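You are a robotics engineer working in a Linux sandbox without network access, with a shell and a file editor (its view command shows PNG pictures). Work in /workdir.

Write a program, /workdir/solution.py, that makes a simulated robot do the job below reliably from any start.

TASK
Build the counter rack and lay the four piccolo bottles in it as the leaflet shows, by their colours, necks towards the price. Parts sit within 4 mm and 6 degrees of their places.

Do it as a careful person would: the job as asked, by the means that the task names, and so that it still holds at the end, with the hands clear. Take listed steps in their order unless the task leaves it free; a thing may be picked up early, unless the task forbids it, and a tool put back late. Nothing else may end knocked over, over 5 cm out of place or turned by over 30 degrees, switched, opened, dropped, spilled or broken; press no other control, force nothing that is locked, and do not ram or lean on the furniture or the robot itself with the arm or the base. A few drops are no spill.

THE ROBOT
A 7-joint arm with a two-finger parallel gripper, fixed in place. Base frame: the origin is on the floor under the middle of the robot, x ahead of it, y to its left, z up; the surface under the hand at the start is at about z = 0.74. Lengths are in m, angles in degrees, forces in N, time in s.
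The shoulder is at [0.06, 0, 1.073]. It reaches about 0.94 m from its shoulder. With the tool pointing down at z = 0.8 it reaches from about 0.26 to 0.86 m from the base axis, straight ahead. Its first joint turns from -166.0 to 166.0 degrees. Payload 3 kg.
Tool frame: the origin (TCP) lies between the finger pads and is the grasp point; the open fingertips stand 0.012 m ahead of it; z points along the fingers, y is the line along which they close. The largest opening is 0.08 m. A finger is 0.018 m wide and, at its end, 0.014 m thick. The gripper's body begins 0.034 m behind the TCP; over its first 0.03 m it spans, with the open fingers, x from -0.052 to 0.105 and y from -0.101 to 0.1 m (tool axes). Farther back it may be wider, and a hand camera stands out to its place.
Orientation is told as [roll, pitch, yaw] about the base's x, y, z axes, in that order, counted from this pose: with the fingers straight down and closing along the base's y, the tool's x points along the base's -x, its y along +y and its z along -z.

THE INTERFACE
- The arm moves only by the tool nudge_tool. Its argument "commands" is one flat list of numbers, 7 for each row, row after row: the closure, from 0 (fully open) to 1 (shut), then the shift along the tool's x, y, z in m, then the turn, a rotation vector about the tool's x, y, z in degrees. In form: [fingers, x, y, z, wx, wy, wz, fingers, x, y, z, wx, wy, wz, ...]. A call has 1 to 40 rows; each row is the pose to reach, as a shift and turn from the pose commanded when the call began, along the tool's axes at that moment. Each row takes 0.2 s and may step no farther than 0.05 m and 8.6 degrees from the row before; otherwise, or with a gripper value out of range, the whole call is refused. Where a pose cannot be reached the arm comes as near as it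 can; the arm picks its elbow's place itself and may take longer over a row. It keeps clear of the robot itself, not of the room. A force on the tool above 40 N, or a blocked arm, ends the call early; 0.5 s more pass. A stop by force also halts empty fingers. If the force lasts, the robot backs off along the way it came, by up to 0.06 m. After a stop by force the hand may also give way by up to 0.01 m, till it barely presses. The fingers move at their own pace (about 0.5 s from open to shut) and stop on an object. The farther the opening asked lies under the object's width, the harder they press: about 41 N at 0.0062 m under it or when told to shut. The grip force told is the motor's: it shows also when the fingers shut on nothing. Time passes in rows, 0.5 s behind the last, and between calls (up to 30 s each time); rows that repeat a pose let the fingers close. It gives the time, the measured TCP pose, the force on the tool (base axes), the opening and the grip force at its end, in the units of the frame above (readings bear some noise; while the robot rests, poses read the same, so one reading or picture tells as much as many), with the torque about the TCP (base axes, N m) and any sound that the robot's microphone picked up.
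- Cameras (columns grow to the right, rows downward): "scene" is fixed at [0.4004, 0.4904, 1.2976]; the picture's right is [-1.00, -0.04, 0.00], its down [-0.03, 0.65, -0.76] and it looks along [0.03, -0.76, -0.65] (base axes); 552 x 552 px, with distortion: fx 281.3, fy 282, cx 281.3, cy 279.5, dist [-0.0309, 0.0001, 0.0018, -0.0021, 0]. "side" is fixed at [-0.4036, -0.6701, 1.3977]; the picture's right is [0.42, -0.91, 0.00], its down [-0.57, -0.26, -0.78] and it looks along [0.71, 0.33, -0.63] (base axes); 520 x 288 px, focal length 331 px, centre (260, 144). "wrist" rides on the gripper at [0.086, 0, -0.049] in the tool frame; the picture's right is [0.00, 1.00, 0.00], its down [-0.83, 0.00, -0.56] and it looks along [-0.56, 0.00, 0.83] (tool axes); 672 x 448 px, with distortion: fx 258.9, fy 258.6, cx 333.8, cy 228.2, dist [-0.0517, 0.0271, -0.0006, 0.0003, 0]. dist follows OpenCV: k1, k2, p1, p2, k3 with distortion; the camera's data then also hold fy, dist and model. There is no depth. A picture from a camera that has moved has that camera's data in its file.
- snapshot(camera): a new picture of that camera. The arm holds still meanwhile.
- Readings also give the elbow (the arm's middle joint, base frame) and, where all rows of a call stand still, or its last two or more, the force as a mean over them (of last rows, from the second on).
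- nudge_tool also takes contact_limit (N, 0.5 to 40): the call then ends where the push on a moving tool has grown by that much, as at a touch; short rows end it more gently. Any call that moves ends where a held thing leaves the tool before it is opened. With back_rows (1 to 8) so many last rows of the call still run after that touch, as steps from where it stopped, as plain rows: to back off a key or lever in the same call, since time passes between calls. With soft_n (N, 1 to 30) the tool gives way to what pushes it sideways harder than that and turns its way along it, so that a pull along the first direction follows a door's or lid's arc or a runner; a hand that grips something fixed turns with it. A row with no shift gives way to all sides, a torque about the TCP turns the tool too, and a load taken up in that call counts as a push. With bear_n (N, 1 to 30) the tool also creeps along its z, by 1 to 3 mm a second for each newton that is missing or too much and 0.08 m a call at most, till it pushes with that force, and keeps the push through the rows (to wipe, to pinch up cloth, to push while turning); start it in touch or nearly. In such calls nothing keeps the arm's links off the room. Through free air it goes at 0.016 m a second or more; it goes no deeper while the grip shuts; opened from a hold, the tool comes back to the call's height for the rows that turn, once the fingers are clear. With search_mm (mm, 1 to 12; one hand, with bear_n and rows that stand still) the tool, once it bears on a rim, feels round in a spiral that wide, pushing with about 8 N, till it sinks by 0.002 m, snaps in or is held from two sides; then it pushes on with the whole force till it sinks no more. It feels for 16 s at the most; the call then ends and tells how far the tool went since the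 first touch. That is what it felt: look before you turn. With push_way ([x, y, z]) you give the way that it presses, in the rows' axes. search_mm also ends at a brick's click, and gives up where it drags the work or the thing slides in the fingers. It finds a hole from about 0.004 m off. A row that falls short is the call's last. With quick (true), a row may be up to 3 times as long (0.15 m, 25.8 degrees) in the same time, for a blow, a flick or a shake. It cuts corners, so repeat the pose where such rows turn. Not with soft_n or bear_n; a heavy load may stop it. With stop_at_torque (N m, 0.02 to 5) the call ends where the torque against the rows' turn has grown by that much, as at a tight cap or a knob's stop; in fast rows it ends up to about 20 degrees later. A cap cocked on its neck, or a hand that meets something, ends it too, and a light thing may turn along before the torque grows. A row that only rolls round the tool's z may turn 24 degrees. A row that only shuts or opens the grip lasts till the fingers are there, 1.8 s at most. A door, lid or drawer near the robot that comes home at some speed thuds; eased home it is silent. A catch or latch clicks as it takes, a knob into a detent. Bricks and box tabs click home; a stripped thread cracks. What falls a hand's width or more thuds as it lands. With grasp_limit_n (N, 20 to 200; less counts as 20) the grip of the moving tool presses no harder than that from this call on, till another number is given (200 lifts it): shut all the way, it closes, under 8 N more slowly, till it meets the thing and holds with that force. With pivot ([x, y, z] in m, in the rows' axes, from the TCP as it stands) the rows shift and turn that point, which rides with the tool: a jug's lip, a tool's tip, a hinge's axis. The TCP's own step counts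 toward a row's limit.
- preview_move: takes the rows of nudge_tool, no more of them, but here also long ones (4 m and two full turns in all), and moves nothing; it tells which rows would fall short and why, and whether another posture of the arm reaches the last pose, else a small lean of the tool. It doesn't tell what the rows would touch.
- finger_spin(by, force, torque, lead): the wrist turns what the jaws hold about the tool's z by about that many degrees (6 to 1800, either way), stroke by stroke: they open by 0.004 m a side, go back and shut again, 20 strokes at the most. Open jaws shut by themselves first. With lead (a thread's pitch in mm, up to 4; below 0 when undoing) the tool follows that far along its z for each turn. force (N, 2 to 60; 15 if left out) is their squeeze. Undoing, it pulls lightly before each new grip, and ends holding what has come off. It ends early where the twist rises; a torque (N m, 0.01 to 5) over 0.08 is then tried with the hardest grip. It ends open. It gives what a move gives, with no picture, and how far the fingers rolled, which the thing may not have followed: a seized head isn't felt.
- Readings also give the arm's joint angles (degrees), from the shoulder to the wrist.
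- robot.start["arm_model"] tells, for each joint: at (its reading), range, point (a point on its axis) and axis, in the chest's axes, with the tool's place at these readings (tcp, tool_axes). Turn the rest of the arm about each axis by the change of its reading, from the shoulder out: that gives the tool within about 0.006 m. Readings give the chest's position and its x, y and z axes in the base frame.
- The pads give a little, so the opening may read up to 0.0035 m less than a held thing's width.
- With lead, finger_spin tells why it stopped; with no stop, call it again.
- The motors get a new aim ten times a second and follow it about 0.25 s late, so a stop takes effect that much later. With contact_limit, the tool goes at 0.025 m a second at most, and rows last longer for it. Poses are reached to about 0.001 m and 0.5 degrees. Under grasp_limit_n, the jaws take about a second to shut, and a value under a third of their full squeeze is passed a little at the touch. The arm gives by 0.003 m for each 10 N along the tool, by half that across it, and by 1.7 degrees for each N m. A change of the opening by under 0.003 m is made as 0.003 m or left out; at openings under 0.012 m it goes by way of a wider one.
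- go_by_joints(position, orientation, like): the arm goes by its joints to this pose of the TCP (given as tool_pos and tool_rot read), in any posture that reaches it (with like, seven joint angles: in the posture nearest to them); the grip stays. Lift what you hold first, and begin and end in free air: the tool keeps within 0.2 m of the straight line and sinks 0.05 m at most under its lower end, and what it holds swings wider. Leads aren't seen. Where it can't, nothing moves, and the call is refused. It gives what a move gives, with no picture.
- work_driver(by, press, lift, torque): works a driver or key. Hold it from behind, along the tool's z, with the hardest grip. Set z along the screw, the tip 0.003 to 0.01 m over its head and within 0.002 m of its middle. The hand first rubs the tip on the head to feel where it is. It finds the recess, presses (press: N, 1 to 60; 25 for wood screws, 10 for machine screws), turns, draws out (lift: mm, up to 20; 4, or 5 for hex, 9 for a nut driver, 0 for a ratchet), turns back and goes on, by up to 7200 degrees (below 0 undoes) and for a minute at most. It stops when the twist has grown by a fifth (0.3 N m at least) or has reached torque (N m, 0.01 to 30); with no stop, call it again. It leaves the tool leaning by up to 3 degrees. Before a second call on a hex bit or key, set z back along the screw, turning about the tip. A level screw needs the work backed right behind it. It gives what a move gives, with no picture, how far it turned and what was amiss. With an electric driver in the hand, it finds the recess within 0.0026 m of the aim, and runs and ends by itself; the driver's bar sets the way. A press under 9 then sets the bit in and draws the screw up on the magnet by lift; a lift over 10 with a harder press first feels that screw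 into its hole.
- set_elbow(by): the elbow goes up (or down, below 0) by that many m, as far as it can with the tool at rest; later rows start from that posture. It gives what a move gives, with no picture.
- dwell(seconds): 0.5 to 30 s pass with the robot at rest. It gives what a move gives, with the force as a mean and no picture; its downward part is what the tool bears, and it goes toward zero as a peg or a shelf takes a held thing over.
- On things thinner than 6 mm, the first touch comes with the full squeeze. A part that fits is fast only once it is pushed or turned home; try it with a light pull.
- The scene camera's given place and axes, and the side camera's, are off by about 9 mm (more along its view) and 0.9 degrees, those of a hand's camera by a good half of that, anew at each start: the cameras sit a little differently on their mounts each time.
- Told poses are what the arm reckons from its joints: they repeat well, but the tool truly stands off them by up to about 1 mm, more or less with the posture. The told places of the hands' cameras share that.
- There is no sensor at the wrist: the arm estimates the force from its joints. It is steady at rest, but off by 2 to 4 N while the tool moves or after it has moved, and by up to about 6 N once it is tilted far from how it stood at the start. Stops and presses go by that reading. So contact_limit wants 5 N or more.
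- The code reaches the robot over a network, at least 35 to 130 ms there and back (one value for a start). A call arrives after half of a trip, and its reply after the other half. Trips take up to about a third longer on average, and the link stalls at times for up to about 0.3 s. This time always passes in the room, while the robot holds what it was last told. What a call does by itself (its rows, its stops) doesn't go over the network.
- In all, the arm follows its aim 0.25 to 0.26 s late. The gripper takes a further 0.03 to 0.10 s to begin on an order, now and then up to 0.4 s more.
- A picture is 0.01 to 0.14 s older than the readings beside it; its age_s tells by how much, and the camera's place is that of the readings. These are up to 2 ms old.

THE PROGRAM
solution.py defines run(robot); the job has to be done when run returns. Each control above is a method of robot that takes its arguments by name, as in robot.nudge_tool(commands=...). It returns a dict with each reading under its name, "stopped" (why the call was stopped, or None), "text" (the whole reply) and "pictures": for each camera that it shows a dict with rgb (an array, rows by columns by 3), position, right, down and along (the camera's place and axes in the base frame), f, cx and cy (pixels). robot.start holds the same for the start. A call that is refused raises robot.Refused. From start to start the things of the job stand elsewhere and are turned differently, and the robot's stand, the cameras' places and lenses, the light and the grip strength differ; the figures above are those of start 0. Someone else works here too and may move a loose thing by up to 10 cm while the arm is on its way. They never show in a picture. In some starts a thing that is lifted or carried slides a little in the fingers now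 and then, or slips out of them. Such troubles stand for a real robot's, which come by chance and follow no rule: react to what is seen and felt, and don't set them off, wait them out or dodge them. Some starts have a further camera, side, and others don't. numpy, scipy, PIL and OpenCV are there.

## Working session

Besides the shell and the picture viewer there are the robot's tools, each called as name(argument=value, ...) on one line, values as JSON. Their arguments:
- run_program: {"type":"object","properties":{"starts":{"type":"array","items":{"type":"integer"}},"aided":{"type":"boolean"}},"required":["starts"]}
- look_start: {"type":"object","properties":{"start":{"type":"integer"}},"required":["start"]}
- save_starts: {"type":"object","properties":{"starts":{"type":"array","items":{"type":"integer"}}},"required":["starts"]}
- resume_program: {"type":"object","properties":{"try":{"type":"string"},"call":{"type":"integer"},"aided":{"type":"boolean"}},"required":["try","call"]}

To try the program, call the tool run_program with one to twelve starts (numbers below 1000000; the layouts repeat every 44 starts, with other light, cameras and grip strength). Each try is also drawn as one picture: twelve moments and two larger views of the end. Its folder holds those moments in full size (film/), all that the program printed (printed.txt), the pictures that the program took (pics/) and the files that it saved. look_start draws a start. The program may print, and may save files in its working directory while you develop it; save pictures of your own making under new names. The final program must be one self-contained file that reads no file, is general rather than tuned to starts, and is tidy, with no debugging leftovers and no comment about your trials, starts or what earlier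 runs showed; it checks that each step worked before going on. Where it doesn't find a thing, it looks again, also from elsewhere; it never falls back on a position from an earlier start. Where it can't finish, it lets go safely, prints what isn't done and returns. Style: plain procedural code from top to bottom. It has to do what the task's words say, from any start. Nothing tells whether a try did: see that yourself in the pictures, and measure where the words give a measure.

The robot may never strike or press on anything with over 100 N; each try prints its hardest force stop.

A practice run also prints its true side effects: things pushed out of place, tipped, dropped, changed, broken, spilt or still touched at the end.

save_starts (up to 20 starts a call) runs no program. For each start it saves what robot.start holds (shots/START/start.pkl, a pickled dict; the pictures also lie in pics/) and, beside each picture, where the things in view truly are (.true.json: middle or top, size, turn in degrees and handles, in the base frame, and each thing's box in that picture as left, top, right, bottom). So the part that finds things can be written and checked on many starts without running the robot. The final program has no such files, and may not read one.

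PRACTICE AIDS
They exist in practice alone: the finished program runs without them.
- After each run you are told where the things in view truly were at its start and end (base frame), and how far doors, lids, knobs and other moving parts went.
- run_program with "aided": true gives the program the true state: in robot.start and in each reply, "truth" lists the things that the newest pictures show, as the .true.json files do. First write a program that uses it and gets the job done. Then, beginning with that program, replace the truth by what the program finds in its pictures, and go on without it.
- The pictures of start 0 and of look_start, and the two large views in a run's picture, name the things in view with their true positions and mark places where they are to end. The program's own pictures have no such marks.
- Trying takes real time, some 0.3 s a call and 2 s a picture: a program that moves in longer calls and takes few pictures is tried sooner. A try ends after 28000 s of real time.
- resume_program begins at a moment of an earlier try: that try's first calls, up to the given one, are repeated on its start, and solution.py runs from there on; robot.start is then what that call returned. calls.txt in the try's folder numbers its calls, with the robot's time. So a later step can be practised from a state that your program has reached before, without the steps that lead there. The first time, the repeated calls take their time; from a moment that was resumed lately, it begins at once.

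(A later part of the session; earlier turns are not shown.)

run_program(starts=[43,87,131], aided=true)

```text
start 43: the program ran to its end; ended at 526 s after 341 calls; force stops 0; side effects: none; picture: runs/062_start43/film.png
truly, at the start (base frame, m): rack plinth middle [0.417, 0.001, 0.767], turned 177.0 degrees; rack post middle [0.587, -0.195, 0.798], turned -90.0 degrees; rack post middle [0.587, -0.255, 0.798], turned -90.0 degrees; rack post middle [0.588, -0.315, 0.798], turned -90.0 degrees; rack post middle [0.588, -0.375, 0.798], turned -90.0 degrees; low cradle rail middle [0.474, -0.267, 0.762], turned 102.0 degrees; tall cradle rail middle [0.408, -0.286, 0.768], turned -90.0 degrees; piccolo bottle middle [0.423, 0.276, 0.775], turned 5.0 degrees; piccolo bottle middle [0.349, 0.27, 0.775], turned 5.0 degrees; piccolo bottle middle [0.496, 0.282, 0.775], turned 5.0 degrees; piccolo bottle middle [0.57, 0.288, 0.775], turned 5.0 degrees; parts board middle [0.458, 0.277, 0.747], turned -85.0 degrees; leaflet middle [0.797, 0.147, 0.873], turned -81.0 degrees; parts board middle [0.488, -0.285, 0.754], turned -90.0 degrees
truly, at the end (base frame, m): rack plinth middle [0.417, 0.001, 0.767], turned 177.0 degrees; rack post middle [0.52, 0.054, 0.807], turned -41.0 degrees; rack post middle [0.514, -0.06, 0.807], turned -66.0 degrees; rack post middle [0.315, -0.051, 0.807], turned -77.0 degrees; rack post middle [0.32, 0.062, 0.807], turned -42.0 degrees; low cradle rail middle [0.415, -0.055, 0.849], turned 177.0 degrees; tall cradle rail middle [0.42, 0.058, 0.855], turned -2.0 degrees; piccolo bottle middle [0.457, -0.003, 0.796], turned 177.0 degrees; piccolo bottle middle [0.458, -0.004, 0.876], turned 177.0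 degrees; piccolo bottle middle [0.377, -0.001, 0.796], turned 177.0 degrees; piccolo bottle middle [0.378, -0.002, 0.876], turned 177.0 degrees; parts board middle [0.488, -0.285, 0.754], turned -90.0 degrees
placed 10 pics 81 cpu 93 err 2 0 1 1 1 1 1 0 2 2

start 87: the program ran to its end; ended at 630 s after 348 calls; force stops 0; side effects: none; picture: runs/062_start87/film.png
truly, at the start (base frame, m): rack plinth middle [0.417, 0.001, 0.767], turned 177.0 degrees; rack post middle [0.587, -0.195, 0.798], turned -90.0 degrees; rack post middle [0.587, -0.255, 0.798], turned -90.0 degrees; rack post middle [0.588, -0.315, 0.798], turned -90.0 degrees; rack post middle [0.588, -0.375, 0.798], turned -90.0 degrees; low cradle rail middle [0.474, -0.267, 0.762], turned 102.0 degrees; tall cradle rail middle [0.408, -0.286, 0.768], turned -90.0 degrees; piccolo bottle middle [0.423, 0.276, 0.775], turned 5.0 degrees; piccolo bottle middle [0.349, 0.27, 0.775], turned 5.0 degrees; piccolo bottle middle [0.496, 0.282, 0.775], turned 5.0 degrees; piccolo bottle middle [0.57, 0.288, 0.775], turned 5.0 degrees; parts board middle [0.488, -0.285, 0.754], turned -90.0 degrees
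truly, at the end (base frame, m): rack plinth middle [0.417, 0.001, 0.767], turned 177.0 degrees; rack post middle [0.32, 0.062, 0.807], turned -72.0 degrees; rack post middle [0.315, -0.051, 0.807], turned -81.0 degrees; rack post middle [0.519, 0.054, 0.807], turned -76.0 degrees; rack post middle [0.515, -0.06, 0.807], turned -102.0 degrees; low cradle rail middle [0.415, -0.055, 0.849], turned 178.0 degrees; tall cradle rail middle [0.42, 0.058, 0.855], turned -3.0 degrees; piccolo bottle middle [0.377, -0.001, 0.876], turned 177.0 degrees; piccolo bottle middle [0.457, -0.006, 0.876], turned 177.0 degrees; piccolo bottle middle [0.377, 0.0, 0.796], turned 177.0 degrees; piccolo bottle middle [0.457, -0.003, 0.796], turned 177.0 degrees; parts board middle [0.488, -0.286, 0.754], turned -90.0 degrees
placed 10 pics 84 cpu 166 err 2 1 2 1 2 1 1 0 1 0

start 131: the program ran to its end; ended at 585 s after 336 calls; force stops 0; side effects: none; picture: runs/062_start131/film.png
truly, at the start (base frame, m): rack plinth middle [0.417, 0.001, 0.767], turned 177.0 degrees; rack post middle [0.587, -0.195, 0.798], turned -90.0 degrees; rack post middle [0.587, -0.255, 0.798], turned -90.0 degrees; rack post middle [0.588, -0.315, 0.798], turned -90.0 degrees; rack post middle [0.588, -0.375, 0.798], turned -90.0 degrees; low cradle rail middle [0.474, -0.267, 0.762], turned 102.0 degrees; tall cradle rail middle [0.408, -0.286, 0.768], turned -90.0 degrees; piccolo bottle middle [0.423, 0.276, 0.775], turned 5.0 degrees; piccolo bottle middle [0.349, 0.27, 0.775], turned 5.0 degrees; piccolo bottle middle [0.496, 0.282, 0.775], turned 5.0 degrees; piccolo bottle middle [0.57, 0.288, 0.775], turned 5.0 degrees; parts board middle [0.458, 0.277, 0.747],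 turned -85.0 degrees
truly, at the end (base frame, m): rack plinth middle [0.417, 0.001, 0.767], turned 177.0 degrees; rack post middle [0.515, -0.06, 0.807], turned -86.0 degrees; rack post middle [0.32, 0.062, 0.807], turned -81.0 degrees; rack post middle [0.315, -0.051, 0.807], turned -93.0 degrees; rack post middle [0.52, 0.053, 0.807], turned -27.0 degrees; low cradle rail middle [0.415, -0.055, 0.849], turned 177.0 degrees; tall cradle rail middle [0.42, 0.058, 0.855], turned -2.0 degrees; piccolo bottle middle [0.377, -0.001, 0.876], turned 177.0 degrees; piccolo bottle middle [0.457, -0.005, 0.876], turned 177.0 degrees; piccolo bottle middle [0.377, 0.001, 0.796], turned 177.0 degrees; piccolo bottle middle [0.457, -0.003, 0.796], turned 177.0 degrees; parts board middle [0.487, -0.286, 0.754], turned -90.0 degrees
placed 10 pics 80 cpu 104 err 2 2 2 1 0 1 1 0 0 0
```

```bash
cd /workdir && ls runs | tail -20 && for d in runs/062_start*; do echo == $d; N=40 tmp/dg.sh $d; done
```

```text
057_start205
057_start206
058_start205
059_start205
060_start200
061_start32
061_start33
061_start34
061_start35
061_start36
061_start37
061_start38
061_start39
061_start40
061_start41
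061_start42
061_start43
062_start131
062_start43
062_start87
== runs/062_start131
== runs/062_start131
 > find_rack [[0.39 0.39 0.  ], [0.55 0.   0.  ], [ 0.39 -0.39 -0.  ]]
 < find_rack False 
 > find_rack [[0.3 0.3 0. ], [0.42 0.   0.  ], [ 0.3 -0.3 -0. ]]
 < find_rack True 
      post(588.4 -375.0 797.0 | 0.1 0.2 -0.1) m-0.02/113s
 > pick plan 1.1 #4 o0.036000000000000004 post(588.4 -375.0 797.0 | 0.1 0.2 -0.1) m-0.02/113s inhand(-0.0 0.0 17.0 | -180.0 0
 < place False 
      low rail(476.4 -269.1 744.8 | -3.5 0.3 102.2) m-0.00/341s
   [212] the arm was blocked (arm near the robot's body); the commanded pose is now the measured one 
 > pick plan -0.7 #6 o0.036 low rail(476.4 -269.1 744.8 | -3.5 0.3 102.2) m-0.00/341s inhand(0.0 -0.0 17.0 | 180.0 0.0 -0.0)
== runs/062_start43
== runs/062_start43
 > find_rack [[0.55 0.   0.  ], [0.39 0.39 0.  ], [ 0.39 -0.39 -0.  ]]
 < find_rack False 
 > find_rack [[0.42 0.   0.  ], [0.3 0.3 0. ], [ 0.3 -0.3 -0. ]]
 < find_rack True 
      pink bottle(496.2 282.0 775.0 | 89.6 0.1 4.7) m+0.11/206s
      pink bottle(962.9 -158.0 784.2 | 82.5 0.1 -10.9) m-0.04/134s
 > pick plan 6.8 #1 o0.061 pink bottle(496.2 282.0 775.0 | 89.6 0.1 4.7) m+0.11/206s inhand(20.0 0.0 0.0 | -90.0 -8.0 -90.0)
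 < best_plan None  
      pink bottle(962.9 -158.0 784.2 | 82.5 0.1 -10.9) m-0.04/134s
 < best_plan None  
== runs/062_start87
== runs/062_start87
 > find_rack [[ 0.39 -0.39 -0.  ], [0.55 0.   0.  ], [0.39 0.39 0.  ]]
 < find_rack False 
 > find_rack [[ 0.3 -0.3 -0. ], [0.42 0.   0.  ], [0.3 0.3 0. ]]
 < find_rack True 
      pink bottle(495.2 280.9 775.1 | 89.2 -0.4 5.0) m+0.10/209s
      post(588.1 -375.1 796.8 | 0.0 0.5 -0.0) m+0.05/113s
      post(587.6 -314.8 797.0 | 0.4 0.4 0.0) m+0.01/106s
 > pick plan 6.8 #1 o0.061 pink bottle(495.2 280.9 775.1 | 89.2 -0.4 5.0) m+0.10/209s inhand(20.0 0.0 0.0 | -90.0 0.0 -90.0)
 > pick plan -0.0 #4 o0.036000000000000004 post(587.6 -314.8 797.0 | 0.4 0.4 0.0) m+0.01/106s inhand(0.0 0.0 17.0 | 180.0 0.0
 > pick plan -1.3 #2 o0.036000000000000004 post(588.1 -375.1 796.8 | 0.0 0.5 -0.0) m+0.05/113s inhand(0.0 0.0 17.0 | -180.0 0
 < pick False 
```

```bash
cd /workdir && cat build.sh && wc -l src/* && cat tmp/dg.sh && cat src/a_models.py src/b_vision.py
```

```text
#!/bin/bash
# build.sh [dev files...]: with no arguments builds the clean solution.py
cd /workdir; cat src/[a-y]_*.py "$@" > solution.py; python -m pyflakes solution.py 2>/dev/null; python -c "import ast;ast.parse(open('solution.py').read())"; wc -l solution.py
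  152 src/a_models.py
  183 src/b_vision.py
   66 src/b_vz_hunt.py
  160 src/c_motion.py
  324 src/d_world.py
  245 src/e_plan.py
  310 src/f_work.py
 1440 total
#!/bin/bash
# digest of a run with mishaps
for d in "$@"; do echo "== $d"; grep -E 'DROP|left the tool|> pick.*[0-9]s inhand|< (pick|place|lower_into|measure_hold) False|line_up None|roll_over|^      [a-z].*[0-9]s$|TRUTH.* (8[0-9]|9[0-9]|1[0-7][0-9]|[2-7][0-9]) [0-9]+$|best_plan None|> park|passed its limit|blocked|put_back|search_mm|find_rack' $d/log.txt | grep -v 'TRUTH piccolo.* 90 [0-9]*$' | sed -E 's/ q \[[^]]*\]//; s/ cpu[0-9.]+//; s/\] t .*STOP stopped in row [0-9]+:/]/; s/\] t .*search_mm.*/] search/' | cut -c1-125 | uniq | head -${N:-40}; done
"""Builds the counter rack and lays the four piccolo bottles in it, as the leaflet shows.

Every part has a small solid model.  The hand camera is calibrated on the plinth, and the models are fitted to the
edges in its pictures: before each grasp, while a part is held, and after it is let go.
Lengths are in m and angles in degrees; a pose is a 4 x 4 matrix in the base frame.
"""
from itertools import islice, product
from types import SimpleNamespace

import cv2
import numpy as np
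from scipy.optimize import least_squares
from scipy.spatial import KDTree
from scipy.spatial.transform import Rotation

TABLE = 0.74
UP = np.array([0.0, 0.0, 1.0])
FINGERS_DOWN = np.diag([-1.0, 1.0, -1.0, 1.0])

# What is known of the robot and the table; run() sets it up.
state = SimpleNamespace()


# ---------------------------------------------------------------- poses

def make_pose(position=(0, 0, 0), roll=0.0, pitch=0.0, yaw=0.0):
    pose = np.eye(4)
    pose[:3, :3] = Rotation.from_euler("xyz", [roll, pitch, yaw], degrees=True).as_matrix()
    pose[:3, 3] = position
    return pose


def shifted(pose, shift):
    return make_pose(shift) @ pose


def stepped(pose, step):
    """The pose after a small shift and turn (rotation vector) along its own axes."""
    change = make_pose(step[:3])
    change[:3, :3] = Rotation.from_rotvec(step[3:], degrees=True).as_matrix()
    return pose @ change


def step_between(start, end):
    change = np.linalg.inv(start) @ end
    return np.r_[change[:3, 3], Rotation.from_matrix(change[:3, :3]).as_rotvec(degrees=True)]


def apply(pose, points):
    return np.asarray(points) @ pose[:3, :3].T + pose[:3, 3]


def unit(vectors):
    return vectors / np.maximum(np.linalg.norm(vectors, axis=-1, keepdims=True), 1e-12)


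def heading(vector):
    return np.degrees(np.arctan2(vector[1], vector[0]))


def level(angle):
    return np.array([np.cos(np.radians(angle)), np.sin(np.radians(angle)), 0.0 * angle])


def wrap(angle):
    return (angle + 180) % 360 - 180


def angle_between(a, b):
    return np.degrees(np.arccos(np.clip(unit(a) @ unit(b), -1, 1)))


# ---------------------------------------------------------------- models of the parts (drawn in mm)

def loft(loops, marked=(), blank=()):
    """The solid through a row of polygons: its faces, and points on its edges with the normals on either side.

    Loops in `marked` are borders between colours; the bands after the loops in `blank` show no clear outline.
    """
    loops = np.array(loops, float) / 1000
    ahead = np.roll(loops, -1, 1)
    faces = np.stack([loops[:-1], ahead[:-1], ahead[1:], loops[1:]], 2)
    normals = unit(np.cross(faces[:, :, 2] - faces[:, :, 0], faces[:, :, 3] - faces[:, :, 1]))
    edges = []
    for i, k in np.ndindex(normals.shape[:2]):
        sides = [(loops[i, k], loops[i + 1, k], normals[i, k - 1], False, i not in blank)]
        if i > 0:
            sides.append((loops[i, k], ahead[i, k], normals[i - 1, k], i in marked, True))
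        for a, b, other, border, clear in sides:
            length = np.linalg.norm(b - a)
            count = max(1, round(length / 0.003))
            crease = border or other @ normals[i, k] < 0.85
            for j in range(count if length > 1e-5 else 0):
                edges.append(np.r_[a + (b - a) * (j + 0.5) / count, (b - a) / count, normals[i, k], other, crease, clear])
    return faces.reshape(-1, 4, 3), np.array(edges)


def turned(profile, at=(0, 0, 0), **marks):
    """A solid of revolution about z, from (height, radius) pairs."""
    angles = np.arange(28) * 2 * np.pi / 28
    return loft([np.c_[r * np.cos(angles), r * np.sin(angles), np.full(28, z)] + at for z, r in profile], **marks)


def bar(profile, width, at=(0, 0, 0)):
    """A solid along x that stands on z = 0, from (x, height) pairs."""
    profile = [(profile[0][0], 0), *profile, (profile[-1][0], 0)]
    half = width / 2
    return loft([np.add([(x, -half, 0), (x, half, 0), (x, half, z), (x, -half, z)], at) for x, z in profile])


def cradle(profile, at=(0, 0, 0)):
    """A rail with two notches and an eye at each end."""
    eye = [(0, 10), (0, 13), (22, 13), (22, 7.5), (19.8, 5.3), (2.2, 5.3), (0, 7.5), (0, 10)]
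    body = bar([(-x, z) for x, z in profile[::-1]] + profile, 18, at)
    return [body] + [turned(eye, np.add(at, (x, 0, 0))) for x in (-100, 100)]


def moved(solid, pose):
    faces, edges = solid
    vectors = edges[:, 3:12] @ np.kron(np.eye(3), pose[:3, :3].T)
    return apply(pose, faces), np.c_[apply(pose, edges[:, :3]), vectors, edges[:, 12:]]


def model(*solids, colour=None, probes=()):
    """A part made of solids, which shows its colour at the probe points."""
    faces, edges = (np.concatenate(part) for part in zip(*solids))
    return SimpleNamespace(solid=(faces, edges), faces=faces, points=edges[:, :3], spans=edges[:, 3:6],
                           left=edges[:, 6:9], right=edges[:, 9:12], crease=edges[:, 12] > 0, clear=edges[:, 13] > 0,
                           colour=colour, probes=np.array(probes) / 1000)


DARK, GREEN, PINK = 8, 9, 10  # the colour layers of feature_maps
LOW_RAIL = [(12, 26), (34.5, 12), (45.5, 12), (68, 26), (72, 26), (81, 21), (91, 21)]
TALL_RAIL = [(23.5, 38), (35, 26), (45, 26), (56.5, 38), (60.5, 38), (80, 21), (91, 21)]
BOTTLE = turned([(-98, 0), (-98, 23), (-95, 26), (-77, 26), (-20, 26), (-3, 26), (10, 23.5), (26, 17.5), (39, 13),
                 (78, 13), (80, 14.5), (94, 14.5), (98, 11.5), (98, 0)], marked=[7], blank=[3])
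BOTTLE_PROBES = [(0, 0, z) for z in (-94, -90, -86, -10, 5, 20, 45, 70, 86, 92)]
POST = turned([(-43, 0), (-43, 3.2), (-40.5, 4.8), (-30, 4.8), (-30, 8.5), (-28.5, 10), (28.5, 10), (30, 8.5), (30, 4.8),
               (40.5, 4.8), (43, 3.2), (43, 0)])
PLINTH = [bar([(-122, 16), (122, 16)], 154), *cradle(LOW_RAIL, (0, 57, 16)), *cradle(TALL_RAIL, (0, -57, 16))]
MODELS = {
    "rack": model(*PLINTH),
    "post": model(POST, colour=DARK, probes=[(0, 0, z) for z in (-24, -12, 0, 12, 24)]),
    "low rail": model(*cradle(LOW_RAIL)),
    "tall rail": model(*cradle(TALL_RAIL)),
    "green bottle": model(BOTTLE, colour=GREEN, probes=BOTTLE_PROBES),
    "pink bottle": model(BOTTLE, colour=PINK, probes=BOTTLE_PROBES),
}
HOLDER = turned([(12, 14), (28, 14), (28, 6)])[1][:, :3]
FINGER = model(loft([[(-x, y0, z), (x, y0, z), (x, y1, z), (-x, y1, z)] for z, x, y0, y1 in
                     [(-50, 0, 10, 38), (-50, 13, 10, 38), (-30, 13, 10, 36),
                      (-10, 11, -1, 17), (13, 10, -1, 14), (13, 0, -1, 14)]]))


# ---------------------------------------------------------------- pictures

# Small shifts and turns, in units of a pose's spread, over which a fit searches.
SCATTER = np.r_[np.zeros((1, 6)), np.random.default_rng(0).normal(size=(1500, 6))]


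def told_pose(picture):
    pose = make_pose(picture["position"])
    pose[:3, :3] = Rotation.from_matrix(np.array([picture["right"], picture["down"], picture["along"]]).T).as_matrix()
    return pose


def make_view(picture, hand, opening):
    """A picture of the hand camera, with the pose of the hand and the outline of its fingers."""
    rgb = np.asarray(picture["rgb"], np.float32)
    light = cv2.GaussianBlur((rgb * np.float32(225 / max(np.percentile(rgb[..., 0], 92), 90))) ** 2, (0, 0), 0.6) + 700
    finger = FINGER.faces + [0, opening / 2, 0]
    return SimpleNamespace(told=hand @ state.lens, hand=hand, light=light, maps=None,
                           fingers=apply(hand, np.concatenate([finger, finger * [-1, -1, 1]])),
                           focal=np.array([picture["f"], picture.get("fy", picture["f"])]),
                           centre=np.array([picture["cx"], picture["cy"]]),
                           dist=np.array(picture.get("dist", np.zeros(5)), float))


def camera(view):
    return stepped(view.told, state.mount)


def project(view, points, pose=None):
    local = apply(np.linalg.inv(camera(view) if pose is None else pose), points)
    x, y = (np.clip(local[..., i] / np.maximum(local[..., 2], 1e-4), -2, 2) for i in (0, 1))
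    k1, k2, p1, p2, k3 = view.dist
    r2 = x * x + y * y
    scale = 1 + r2 * (k1 + r2 * (k2 + r2 * k3))
    bent = [x * scale + 2 * p1 * x * y + p2 * (r2 + 2 * x * x), y * scale + 2 * p2 * x * y + p1 * (r2 + 2 * y * y)]
    return np.stack(bent, -1) * view.focal + view.centre


def on_plane(view, pixels, height):
    """Where the lines of sight through the pixels meet a level plane."""
    flat = cv2.undistortPoints(((pixels - view.centre) / view.focal).reshape(-1, 1, 2), np.eye(3), view.dist)[:, 0]
    pose = camera(view)
    rays = np.c_[flat, np.ones(len(flat))] @ pose[:3, :3].T
    return pose[:3, 3] + rays * ((height - pose[2, 3]) / np.minimum(rays[:, 2], -1e-3))[:, None]


def in_picture(view, pixels):
    rows, columns = view.light.shape[:2]
    return np.all((pixels > 4) & (pixels < [columns - 5, rows - 16]), -1)


def sample(image, pixels):
    flat = pixels.reshape(-1, 2).astype(np.float32)
    padded = np.resize(flat, (len(flat) // 1024 + 1, 1024, 2))
    values = cv2.remap(image, padded, None, cv2.INTER_LINEAR, borderMode=cv2.BORDER_REPLICATE)
    return values.reshape(-1, *image.shape[2:])[:len(flat)].reshape(pixels.shape[:-1] + image.shape[2:])


def hidden(eye, points, faces):
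    """Which of the points lie behind one of the faces."""
    corners = faces - eye
    normals = np.cross(corners[:, 2] - corners[:, 0], corners[:, 3] - corners[:, 1])
    offsets = np.sum(normals * corners[:, 0], 1)
    corners, normals, offsets = corners[offsets < 0], normals[offsets < 0], offsets[offsets < 0]
    rays = unit(points - eye)
    covered = np.ones((len(points), len(corners)), bool)
    for k in range(4):
        covered &= rays @ np.cross(corners[:, k], corners[:, k - 1]).T >= -1e-12
    ray, face = np.nonzero(covered)
    depth = offsets[face] / np.minimum(np.sum(rays[ray] * normals[face], 1), -1e-15)
    return np.isin(np.arange(len(points)), ray[depth < np.linalg.norm(points - eye, axis=1)[ray] - 0.002])


def faces_of(things):
    return [apply(thing.pose, MODELS[thing.kind].faces) for thing in things]


def facing(shape, eye, chosen=slice(None)):
    """Which edge points of a shape lie on its outline or on a crease, as seen from a point in its own frame."""
    sight = eye - shape.points[chosen]
    left, right = np.sum(shape.left[chosen] * sight, 1) > 0, np.sum(shape.right[chosen] * sight, 1) > 0
    return shape.clear[chosen] & ((left != right) | (left & right & shape.crease[chosen]))


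def outline(view, kind, pose, screens):
    """The edge points of a part that show in the picture, in its own frame, with their image normals and weights."""
    shape = MODELS[kind]
    eye = camera(view)[:3, 3]
    shown = np.flatnonzero(facing(shape, apply(np.linalg.inv(pose), eye)))
    points = apply(pose, shape.points[shown])
    pixels = project(view, points)
    spans = project(view, apply(pose, shape.points[shown] + shape.spans[shown])) - pixels
    keep = in_picture(view, pixels)
    keep[keep] = ~hidden(eye, points[keep], np.concatenate([apply(pose, shape.faces), view.fingers, *screens]))
    weights = np.minimum(np.linalg.norm(spans[keep], axis=1) / 4, 1.5)
    return shape.points[shown[keep]], unit(spans[keep]) @ [[0, 1], [-1, 0]], weights


def edge_strength(view, pixels, normals, offsets):
    """How clear an edge crosses each normal at each offset, from 0 to 1."""
    along = normals @ [[0, 1], [-1, 0]]
    line = pixels[:, None] + offsets[:, None] * normals[:, None]
    strip = np.stack([sample(view.light, line + side * along[:, None]) for side in (-1.0, 0.0, 1.0)])
    middle = strip.mean(0)
    slope = np.gradient(middle, offsets, axis=1)
    across = np.linalg.norm(slope / middle, axis=-1) / 2
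    lengthwise = np.linalg.norm((strip[2] - strip[0]) / middle, axis=-1) / 4
    return np.linalg.norm(slope, axis=-1), across / (across + 0.03 + 1.5 * lengthwise)


def measure_edges(view, kind, frame, within, screens, reach):
    """For a part that lies `within` a frame: its outline, how that moves with the frame, and the edges found near it."""
    points, normals, weights = outline(view, kind, frame @ within, screens)
    pixels = project(view, apply(frame @ within, points))
    motion = [np.sum((project(view, apply(stepped(frame, nudge) @ within, points)) - pixels) * normals, 1) / nudge.sum()
              for nudge in np.diag([1e-4] * 3 + [0.05] * 3)]
    offsets = np.arange(-reach, reach + 0.1, 0.5)
    slope, strength = edge_strength(view, pixels, normals, offsets)
    before, middle, after = slope[:, :-2], slope[:, 1:-1], slope[:, 2:]
    places = offsets[1:-1] + 0.25 * (before - after) / np.minimum(before - 2 * middle + after, -1e-9)
    peaks = np.where((middle > before) & (middle >= after), strength[:, 1:-1], 0)
    return points, pixels, normals, weights, np.array(motion).T, places, peaks


def fit(views, kind, pose, doubt, screens=(), axes=np.eye(4), search=True):
    """Fits a part to the edges near a pose.  `doubt` is that pose's spread along and about the given axes.

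    The result has the better pose, the share of the outline that the pictures bear out, and the matched edges.
    """
    start = frame = shifted(axes, pose[:3, 3] - axes[:3, 3])
    within, doubt = np.linalg.inv(start) @ pose, np.asarray(doubt, float)
    for reach, widths in [(16, (2.0, 1.4)), (8, (1.4, 1.0)), (4, (1.0, 0.7)), (4, (0.7, 0.6))][0 if search else 1:]:
        edges = [measure_edges(view, kind, frame, within, screens, reach) for view in views]
        points, pixels, normals, weights, motion, places, peaks = map(np.concatenate, zip(*edges))
        if weights.sum() < 8:
            return SimpleNamespace(kind=kind, pose=pose, support=0.0, extent=0.0, stray=False)
        taken, step = step_between(start, frame), np.zeros(6)
        if search and reach > 4:
            guesses = SCATTER * doubt * reach / 16
            blur = np.exp(-0.5 * (np.arange(-6, 7) * 0.5 / (reach / 12)) ** 2)
            padded = np.pad(peaks, ((0, 0), (7, 7)))
            spread = np.max([b * padded[:, i:i + peaks.shape[1] + 2] for i, b in enumerate(blur)], 0)
            cells = np.clip(np.rint((guesses @ motion.T + reach) * 2).astype(int), 0, spread.shape[1] - 1)
            scores = spread[np.arange(len(points)), cells] ** 2 @ weights / weights.sum()
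            step = guesses[np.argmax(scores - 0.003 * np.sum(((taken + guesses) / doubt) ** 2, 1))]
        for width in np.repeat(widths, 3):
            misses = places - (motion @ step)[:, None]
            best = np.arange(len(points)), np.argmax(peaks ** 2 * np.exp(-0.5 * (misses / (1.5 * width)) ** 2), 1)
            trust = weights * peaks[best] ** 2 / (1 + (misses[best] / width) ** 2) ** 2
            normal = motion.T * trust @ motion + np.diag(doubt ** -2.0)
            step = step + np.linalg.solve(normal, motion.T @ (trust * misses[best]) - (taken + step) / doubt ** 2)
        frame = stepped(frame, step)
    agreed = np.clip(peaks[best] / 0.55, 0, 1) ** 2 * np.exp(-0.5 * ((places[best] - motion @ step) / 0.8) ** 2)
    ways = weights[:, None] * (normals @ level(np.arange(0, 180, 15))[:2]) ** 4
    support = np.mean([agreed @ weights / weights.sum(), np.min(agreed @ ways / (ways.sum(0) + 1e-9))])
    return SimpleNamespace(kind=kind, pose=frame @ within, support=support, extent=weights.sum(), stray=False,
                           matches=(points, pixels + normals * places[best][:, None], normals, trust))


def best_fit(views, kind, poses, doubt, screens=(), axes=np.eye(4)):
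    fits = [fit(views, kind, poses[0], doubt, screens, axes, search=False)]
    return max(fits + [fit(views, kind, pose, doubt, screens, axes) for pose in poses], key=lambda found: found.support)


def calibrate(views, fits):
    """Finds how the camera sits on its mount from fits of the plinth in several views; returns the plinth's pose."""
    guess = make_pose([*fits[0].pose[:2, 3], TABLE], yaw=heading(fits[0].pose[:, 0]))
    doubt = np.array([0.02, 0.02, 0.001, 0.15, 0.15, 5, 0.008, 0.008, 0.012, 1, 1, 1])

    def misses(scaled):
        values = scaled * doubt
        rows = [scaled]
        for view, found in zip(views, fits):
            points, pixels, normals, trust = found.matches
            seen = project(view, apply(stepped(guess, values[:6]), points), stepped(view.told, values[6:]))
            rows.append(np.sum((seen - pixels) * normals, 1) * np.sqrt(trust / 4))
        return np.concatenate(rows)

    values = least_squares(misses, np.zeros(12)).x * doubt
    state.mount = values[6:]
    return stepped(guess, values[:6])
```

```bash
cd /workdir && cat src/b_vz_hunt.py src/c_motion.py
```

```text
# ---------------------------------------------------------------- searching a picture for parts

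CELL = 0.0025
TILE = 64


def feature_maps(view):
    """For each pixel: how well an edge fits each of eight directions, then how dark, green and pink it is."""
    tone = np.log(view.light) / 2
    across, down = (cv2.Sobel(tone, cv2.CV_32F, *order, scale=1 / 8) for order in ((1, 0), (0, 1)))
    total = np.sum(across ** 2 + down ** 2, -1) + 1e-9
    strength = np.sqrt(total) / (np.sqrt(total) + 0.05)
    maps = []
    for x, y, _ in map(level, np.arange(8) * 22.5):
        share = np.sum((across * np.float32(x) + down * np.float32(y)) ** 2, -1) / total
        maps.append(cv2.GaussianBlur(cv2.dilate(share ** 5 * strength, np.ones((3, 3))), (0, 0), 1.0))
    maps = list(maps - 0.5 * np.mean(maps, 0))
    red, tint = np.sqrt(view.light[..., 0]), tone @ np.float32([1, -2, 1])
    tint -= np.percentile(tint[red >= np.percentile(red, 75)], 35)
    colours = [(120 - red) / 40, (-0.04 - tint) / 0.12, np.minimum((tint - 0.15) / 0.12, (red - 70) / 40)]
    return np.stack(maps + [cv2.morphologyEx(np.clip(c, 0, 1), cv2.MORPH_CLOSE, np.ones((7, 7))) for c in colours])


def read_maps(view, points):
    if view.maps is None:
        view.maps = feature_maps(view)
    pixels = project(view, points)
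    columns, rows = np.moveaxis(np.rint(pixels).astype(int) * in_picture(view, pixels)[..., None], -1, 0)
    return view.maps[:, rows, columns] * in_picture(view, pixels)


def matches(view, kind, rest, yaws, middle):
    """Slides a part, lying as in `rest`, over a square of the table; returns (score, pose) where it matches best."""
    shape, margin = MODELS[kind], 72
    height = apply(rest, shape.points)[:, 2].mean()
    cells = (np.arange(TILE + 2 * margin) - margin - TILE // 2) * CELL
    ground = np.stack(np.broadcast_arrays(cells[:, None] + middle[0], cells + middle[1], height), -1)
    windows = np.lib.stride_tricks.sliding_window_view(read_maps(view, ground), (TILE, TILE), (1, 2))
    bare = np.flatnonzero(~hidden(rest[:3, 3] + UP, apply(rest, shape.points), apply(rest, shape.faces)))

    def mean_at(channels, pixels):
        offsets = np.rint((on_plane(view, pixels, height)[:, :2] - middle[:2]) / CELL).astype(int) + margin
        return windows[(channels, *np.clip(offsets, 0, 2 * margin).T)].mean(0)

    poses, scores = [make_pose([*middle[:2], 0], yaw=yaw) @ rest for yaw in yaws], []
    for pose in poses:
        shown = bare[facing(shape, apply(np.linalg.inv(pose), view.told[:3, 3]))[bare]]
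        pixels, ends = project(view, apply(pose, [shape.points[shown], shape.points[shown] + shape.spans[shown]]))
        channels = np.rint(heading((ends - pixels).T) / 22.5 + 4).astype(int) % 8
        lengths = np.linalg.norm(ends - pixels, axis=1)
        shares = np.cumsum(lengths / np.sqrt(np.bincount(channels, lengths)[channels] + 1))
        chosen = np.searchsorted(shares, np.linspace(0, shares[-1], 120))
        score = mean_at(channels[chosen], pixels[chosen])
        scores.append(score * mean_at(shape.colour, project(view, apply(pose, shape.probes))) if shape.colour else score)
    best, turn = np.max(scores, 0), np.argmax(scores, 0)
    peaks = np.argwhere((best == cv2.dilate(best, np.ones((15, 15)))) & (best > 0.1))
    return [(best[i, j], shifted(poses[turn[i, j]], (cells[i + margin], cells[j + margin], 0))) for i, j in peaks]


def candidates(view, kind, rest, yaws):
    """The likeliest places of a part in a picture taken from above."""
    focus = on_plane(view, view.centre[None] - [0, 40], TABLE)[0]
    tiles = [focus + (np.array([i, j, 0]) - 1.5) * TILE * CELL for i, j in np.ndindex(4, 4)]
    return sorted((match for middle in tiles for match in matches(view, kind, rest, yaws, middle)), key=lambda m: -m[0])


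# ---------------------------------------------------------------- moving the hand

SHOULDER = np.array([0.06, 0.0, 1.073])
OPEN = 0.08


def tool_pose(position, yaw, pitch=0.0, roll=0.0):
    return make_pose(position, roll, pitch, yaw) @ FINGERS_DOWN


def tool_angles(pose):
    return Rotation.from_matrix((pose @ FINGERS_DOWN)[:3, :3]).as_euler("xyz", degrees=True)


def backed(hand, distance):
    return hand @ make_pose(-UP * distance)


def azimuth(position):
    return heading(position - SHOULDER)


def note(reply):
    state.reading = reply
    state.hand = make_pose(reply["tool_pos"], *reply["tool_rot"]) @ FINGERS_DOWN
    return reply


def path_to(goal, stride):
    """Poses on the straight way to a goal, turning the way round that the wrist allows."""
    start, first, last = state.hand[:3, 3], tool_angles(state.hand), tool_angles(goal)
    wound = azimuth(start) - state.reading["joint angles"][6]
    first[2] = wound + wrap(first[2] - wound)
    last[2] = first[2] + wrap(last[2] - first[2])
    twist = last[2] - azimuth(goal[:3, 3]) - 47
    if abs(twist) > 187:
        last[2] -= 360 * np.sign(twist)
    roll, pitch, yaw = abs(last - first)
    count = int(max(np.linalg.norm(goal[:3, 3] - start) / stride, np.hypot(roll + yaw, pitch) / 7.5)) + 1
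    return [make_pose(start + (goal[:3, 3] - start) * share, *(first + (last - first) * share)) @ FINGERS_DOWN
            for share in np.arange(1, count + 1) / count]


def rows_for(poses):
    rows, turn = [], np.zeros(3)
    for pose in poses:
        step = step_between(state.hand, pose)
        turn = min(step[3:], step[3:] - 360 * unit(step[3:]), key=lambda way: np.linalg.norm(way - turn))
        rows += [1 - state.opening / OPEN, *step[:3], *turn]
    return [float(value) for value in rows]


def is_at(goal, distance, angle):
    miss = step_between(state.hand, goal)
    return np.linalg.norm(miss[:3]) < distance and np.linalg.norm(miss[3:]) < angle


def move(goal, stride=0.04, exact=False, **limits):
    """Moves the hand straight to a pose and tells whether it got there."""
    misses = 0
    while misses < 3:
        poses = path_to(goal, stride)[:21]
        if note(state.robot.nudge_tool(commands=rows_for(poses + poses[-1:]), **limits))["stopped"]:
            return False
        if is_at(goal, *((0.0005, 0.25) if exact else (0.005, 1.5))):
            return True
        misses += len(poses) < 21 or not is_at(poses[-1], 0.02, 5)
    return is_at(goal, 0.002, 1)


def rise_to(height):
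    """Lifts the hand straight, or else, where the arm is cramped or stretched, towards the middle of its reach."""
    for aside in 0, np.clip(0.55 - np.hypot(*state.hand[:2, 3]), -0.08, 0.08):
        place = state.hand[:3, 3]
        if place[2] > height - 0.005 or move(shifted(state.hand, UP * (height - place[2]) + aside * level(azimuth(place)))):
            return True
        if "force" in (state.reading["stopped"] or ""):
            break
    return False


def mend_posture():
    """Brings the elbow back over the shoulder when the arm has wound itself up; with a load, only near a joint's limit."""
    first, second, third, _, fifth = np.abs(state.reading["joint angles"][:5])
    if max(first, third) < 155 and second < 92 if state.held else third < 55 and fifth < 135:
        return
    bearing = float(azimuth(state.hand[:3, 3]))
    rest = tool_pose(0.55 * level(bearing) + 1.15 * UP, bearing)
    rise_to(1.1)
    if np.hypot(*state.hand[:2, 3]) > 0.6:
        move(shifted(state.hand, rest[:3, 3] - state.hand[:3, 3]))
    try:
        note(state.robot.go_by_joints(position=rest[:3, 3].tolist(), orientation=[0, 0, bearing],
                                      like=[bearing, 0, 0, 100, 0, 80, 0]))
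    except state.robot.Refused:
        note(state.robot.set_elbow(by=0.2))


def set_fingers(opening):
    state.opening = opening
    return note(state.robot.nudge_tool(commands=rows_for([state.hand] * 3)))["grip_width"]


def look():
    picture = state.robot.snapshot(camera="wrist")["pictures"]["wrist"]
    return make_view(picture, state.hand, state.reading["grip_width"])


def viewpoint(target, distance, yaw, pitch):
    """The pose of the hand from which the camera sees a point a little above the middle of its picture."""
    pose = tool_pose((0, 0, 0), yaw, pitch)
    return shifted(pose, target - apply(pose @ state.lens, distance * unit(np.array([0, -0.2, 1]))))


def stretch(hand):
    """How far the wrist stands from the shoulder with the hand in a pose."""
    x, y, z = apply(np.linalg.inv(hand), SHOULDER)
    return np.hypot(np.hypot(x, y) - 0.088, z + 0.207)


def hand_corners(opening):
    tips = [(x, y, 0.012) for x in (-0.009, 0.009) for y in (-opening / 2 - 0.014, opening / 2 + 0.014)]
    return np.array(tips + [(x, y, -0.034) for x in (-0.052, 0.105) for y in (-0.101, 0.101)])


def clearance(hand, opening, points):
    """How far the fingers and the gripper's body stay from the points, on their way in along the tool's z."""
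    x, y, z = apply(np.linalg.inv(hand), points).T
    fingers = np.max([abs(x) - 0.011, z - 0.012, abs(y) - opening / 2 - 0.015 - np.maximum(-0.008 - z, 0)], 0)
    body = np.max([abs(x - 0.0265) - 0.0785, z + 0.034, abs(y) - 0.101], 0)
    return np.minimum(fingers, body).min(initial=1.0)


def points_of(things):
    return np.concatenate([np.zeros((0, 3))] + [apply(thing.pose, MODELS[thing.kind].points) for thing in things])


def travel(goal, lowest=0.0, **arrival):
    """Goes to a pose over everything that stands near the way, and tells whether it got there."""
    mend_posture()
    start, end = state.hand[:3, 3], goal[:3, 3]
    stops = [start, end]
    if abs(azimuth(end) - azimuth(start)) > 70:
        stops.insert(1, 0.5 * level((azimuth(end) + azimuth(start)) / 2))
    way = np.concatenate([np.linspace(a, b, 12) for a, b in zip(stops, stops[1:])])
    points = points_of(state.loose + ([state.rack] if state.rack else []))
    near = np.linalg.norm(points[:, None, :2] - way[:, :2], axis=2).min(1) < 0.17
    load = np.r_[hand_corners(OPEN), points_of([state.held] if state.held else [])]
    hanging = max(pose[2, 3] - apply(pose, load)[:, 2].min() for pose in path_to(goal, 1.0) + [state.hand])
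    height = max(points[near, 2].max(initial=TABLE + 0.04) + hanging + (0.02 if state.held else 0.06), end[2], lowest)
    if not rise_to(height):
        return False
    if len(stops) > 2 and not move(tool_pose(stops[1] + UP * max(height, start[2]), heading(stops[1]))):
        return False
    if end[2] < height - 0.005 and not move(shifted(goal, UP * (height - end[2]))):
        if state.reading["stopped"] or np.linalg.norm(state.hand[:2, 3] - end[:2]) > 0.04:
            return False
    return move(goal, **arrival)
```

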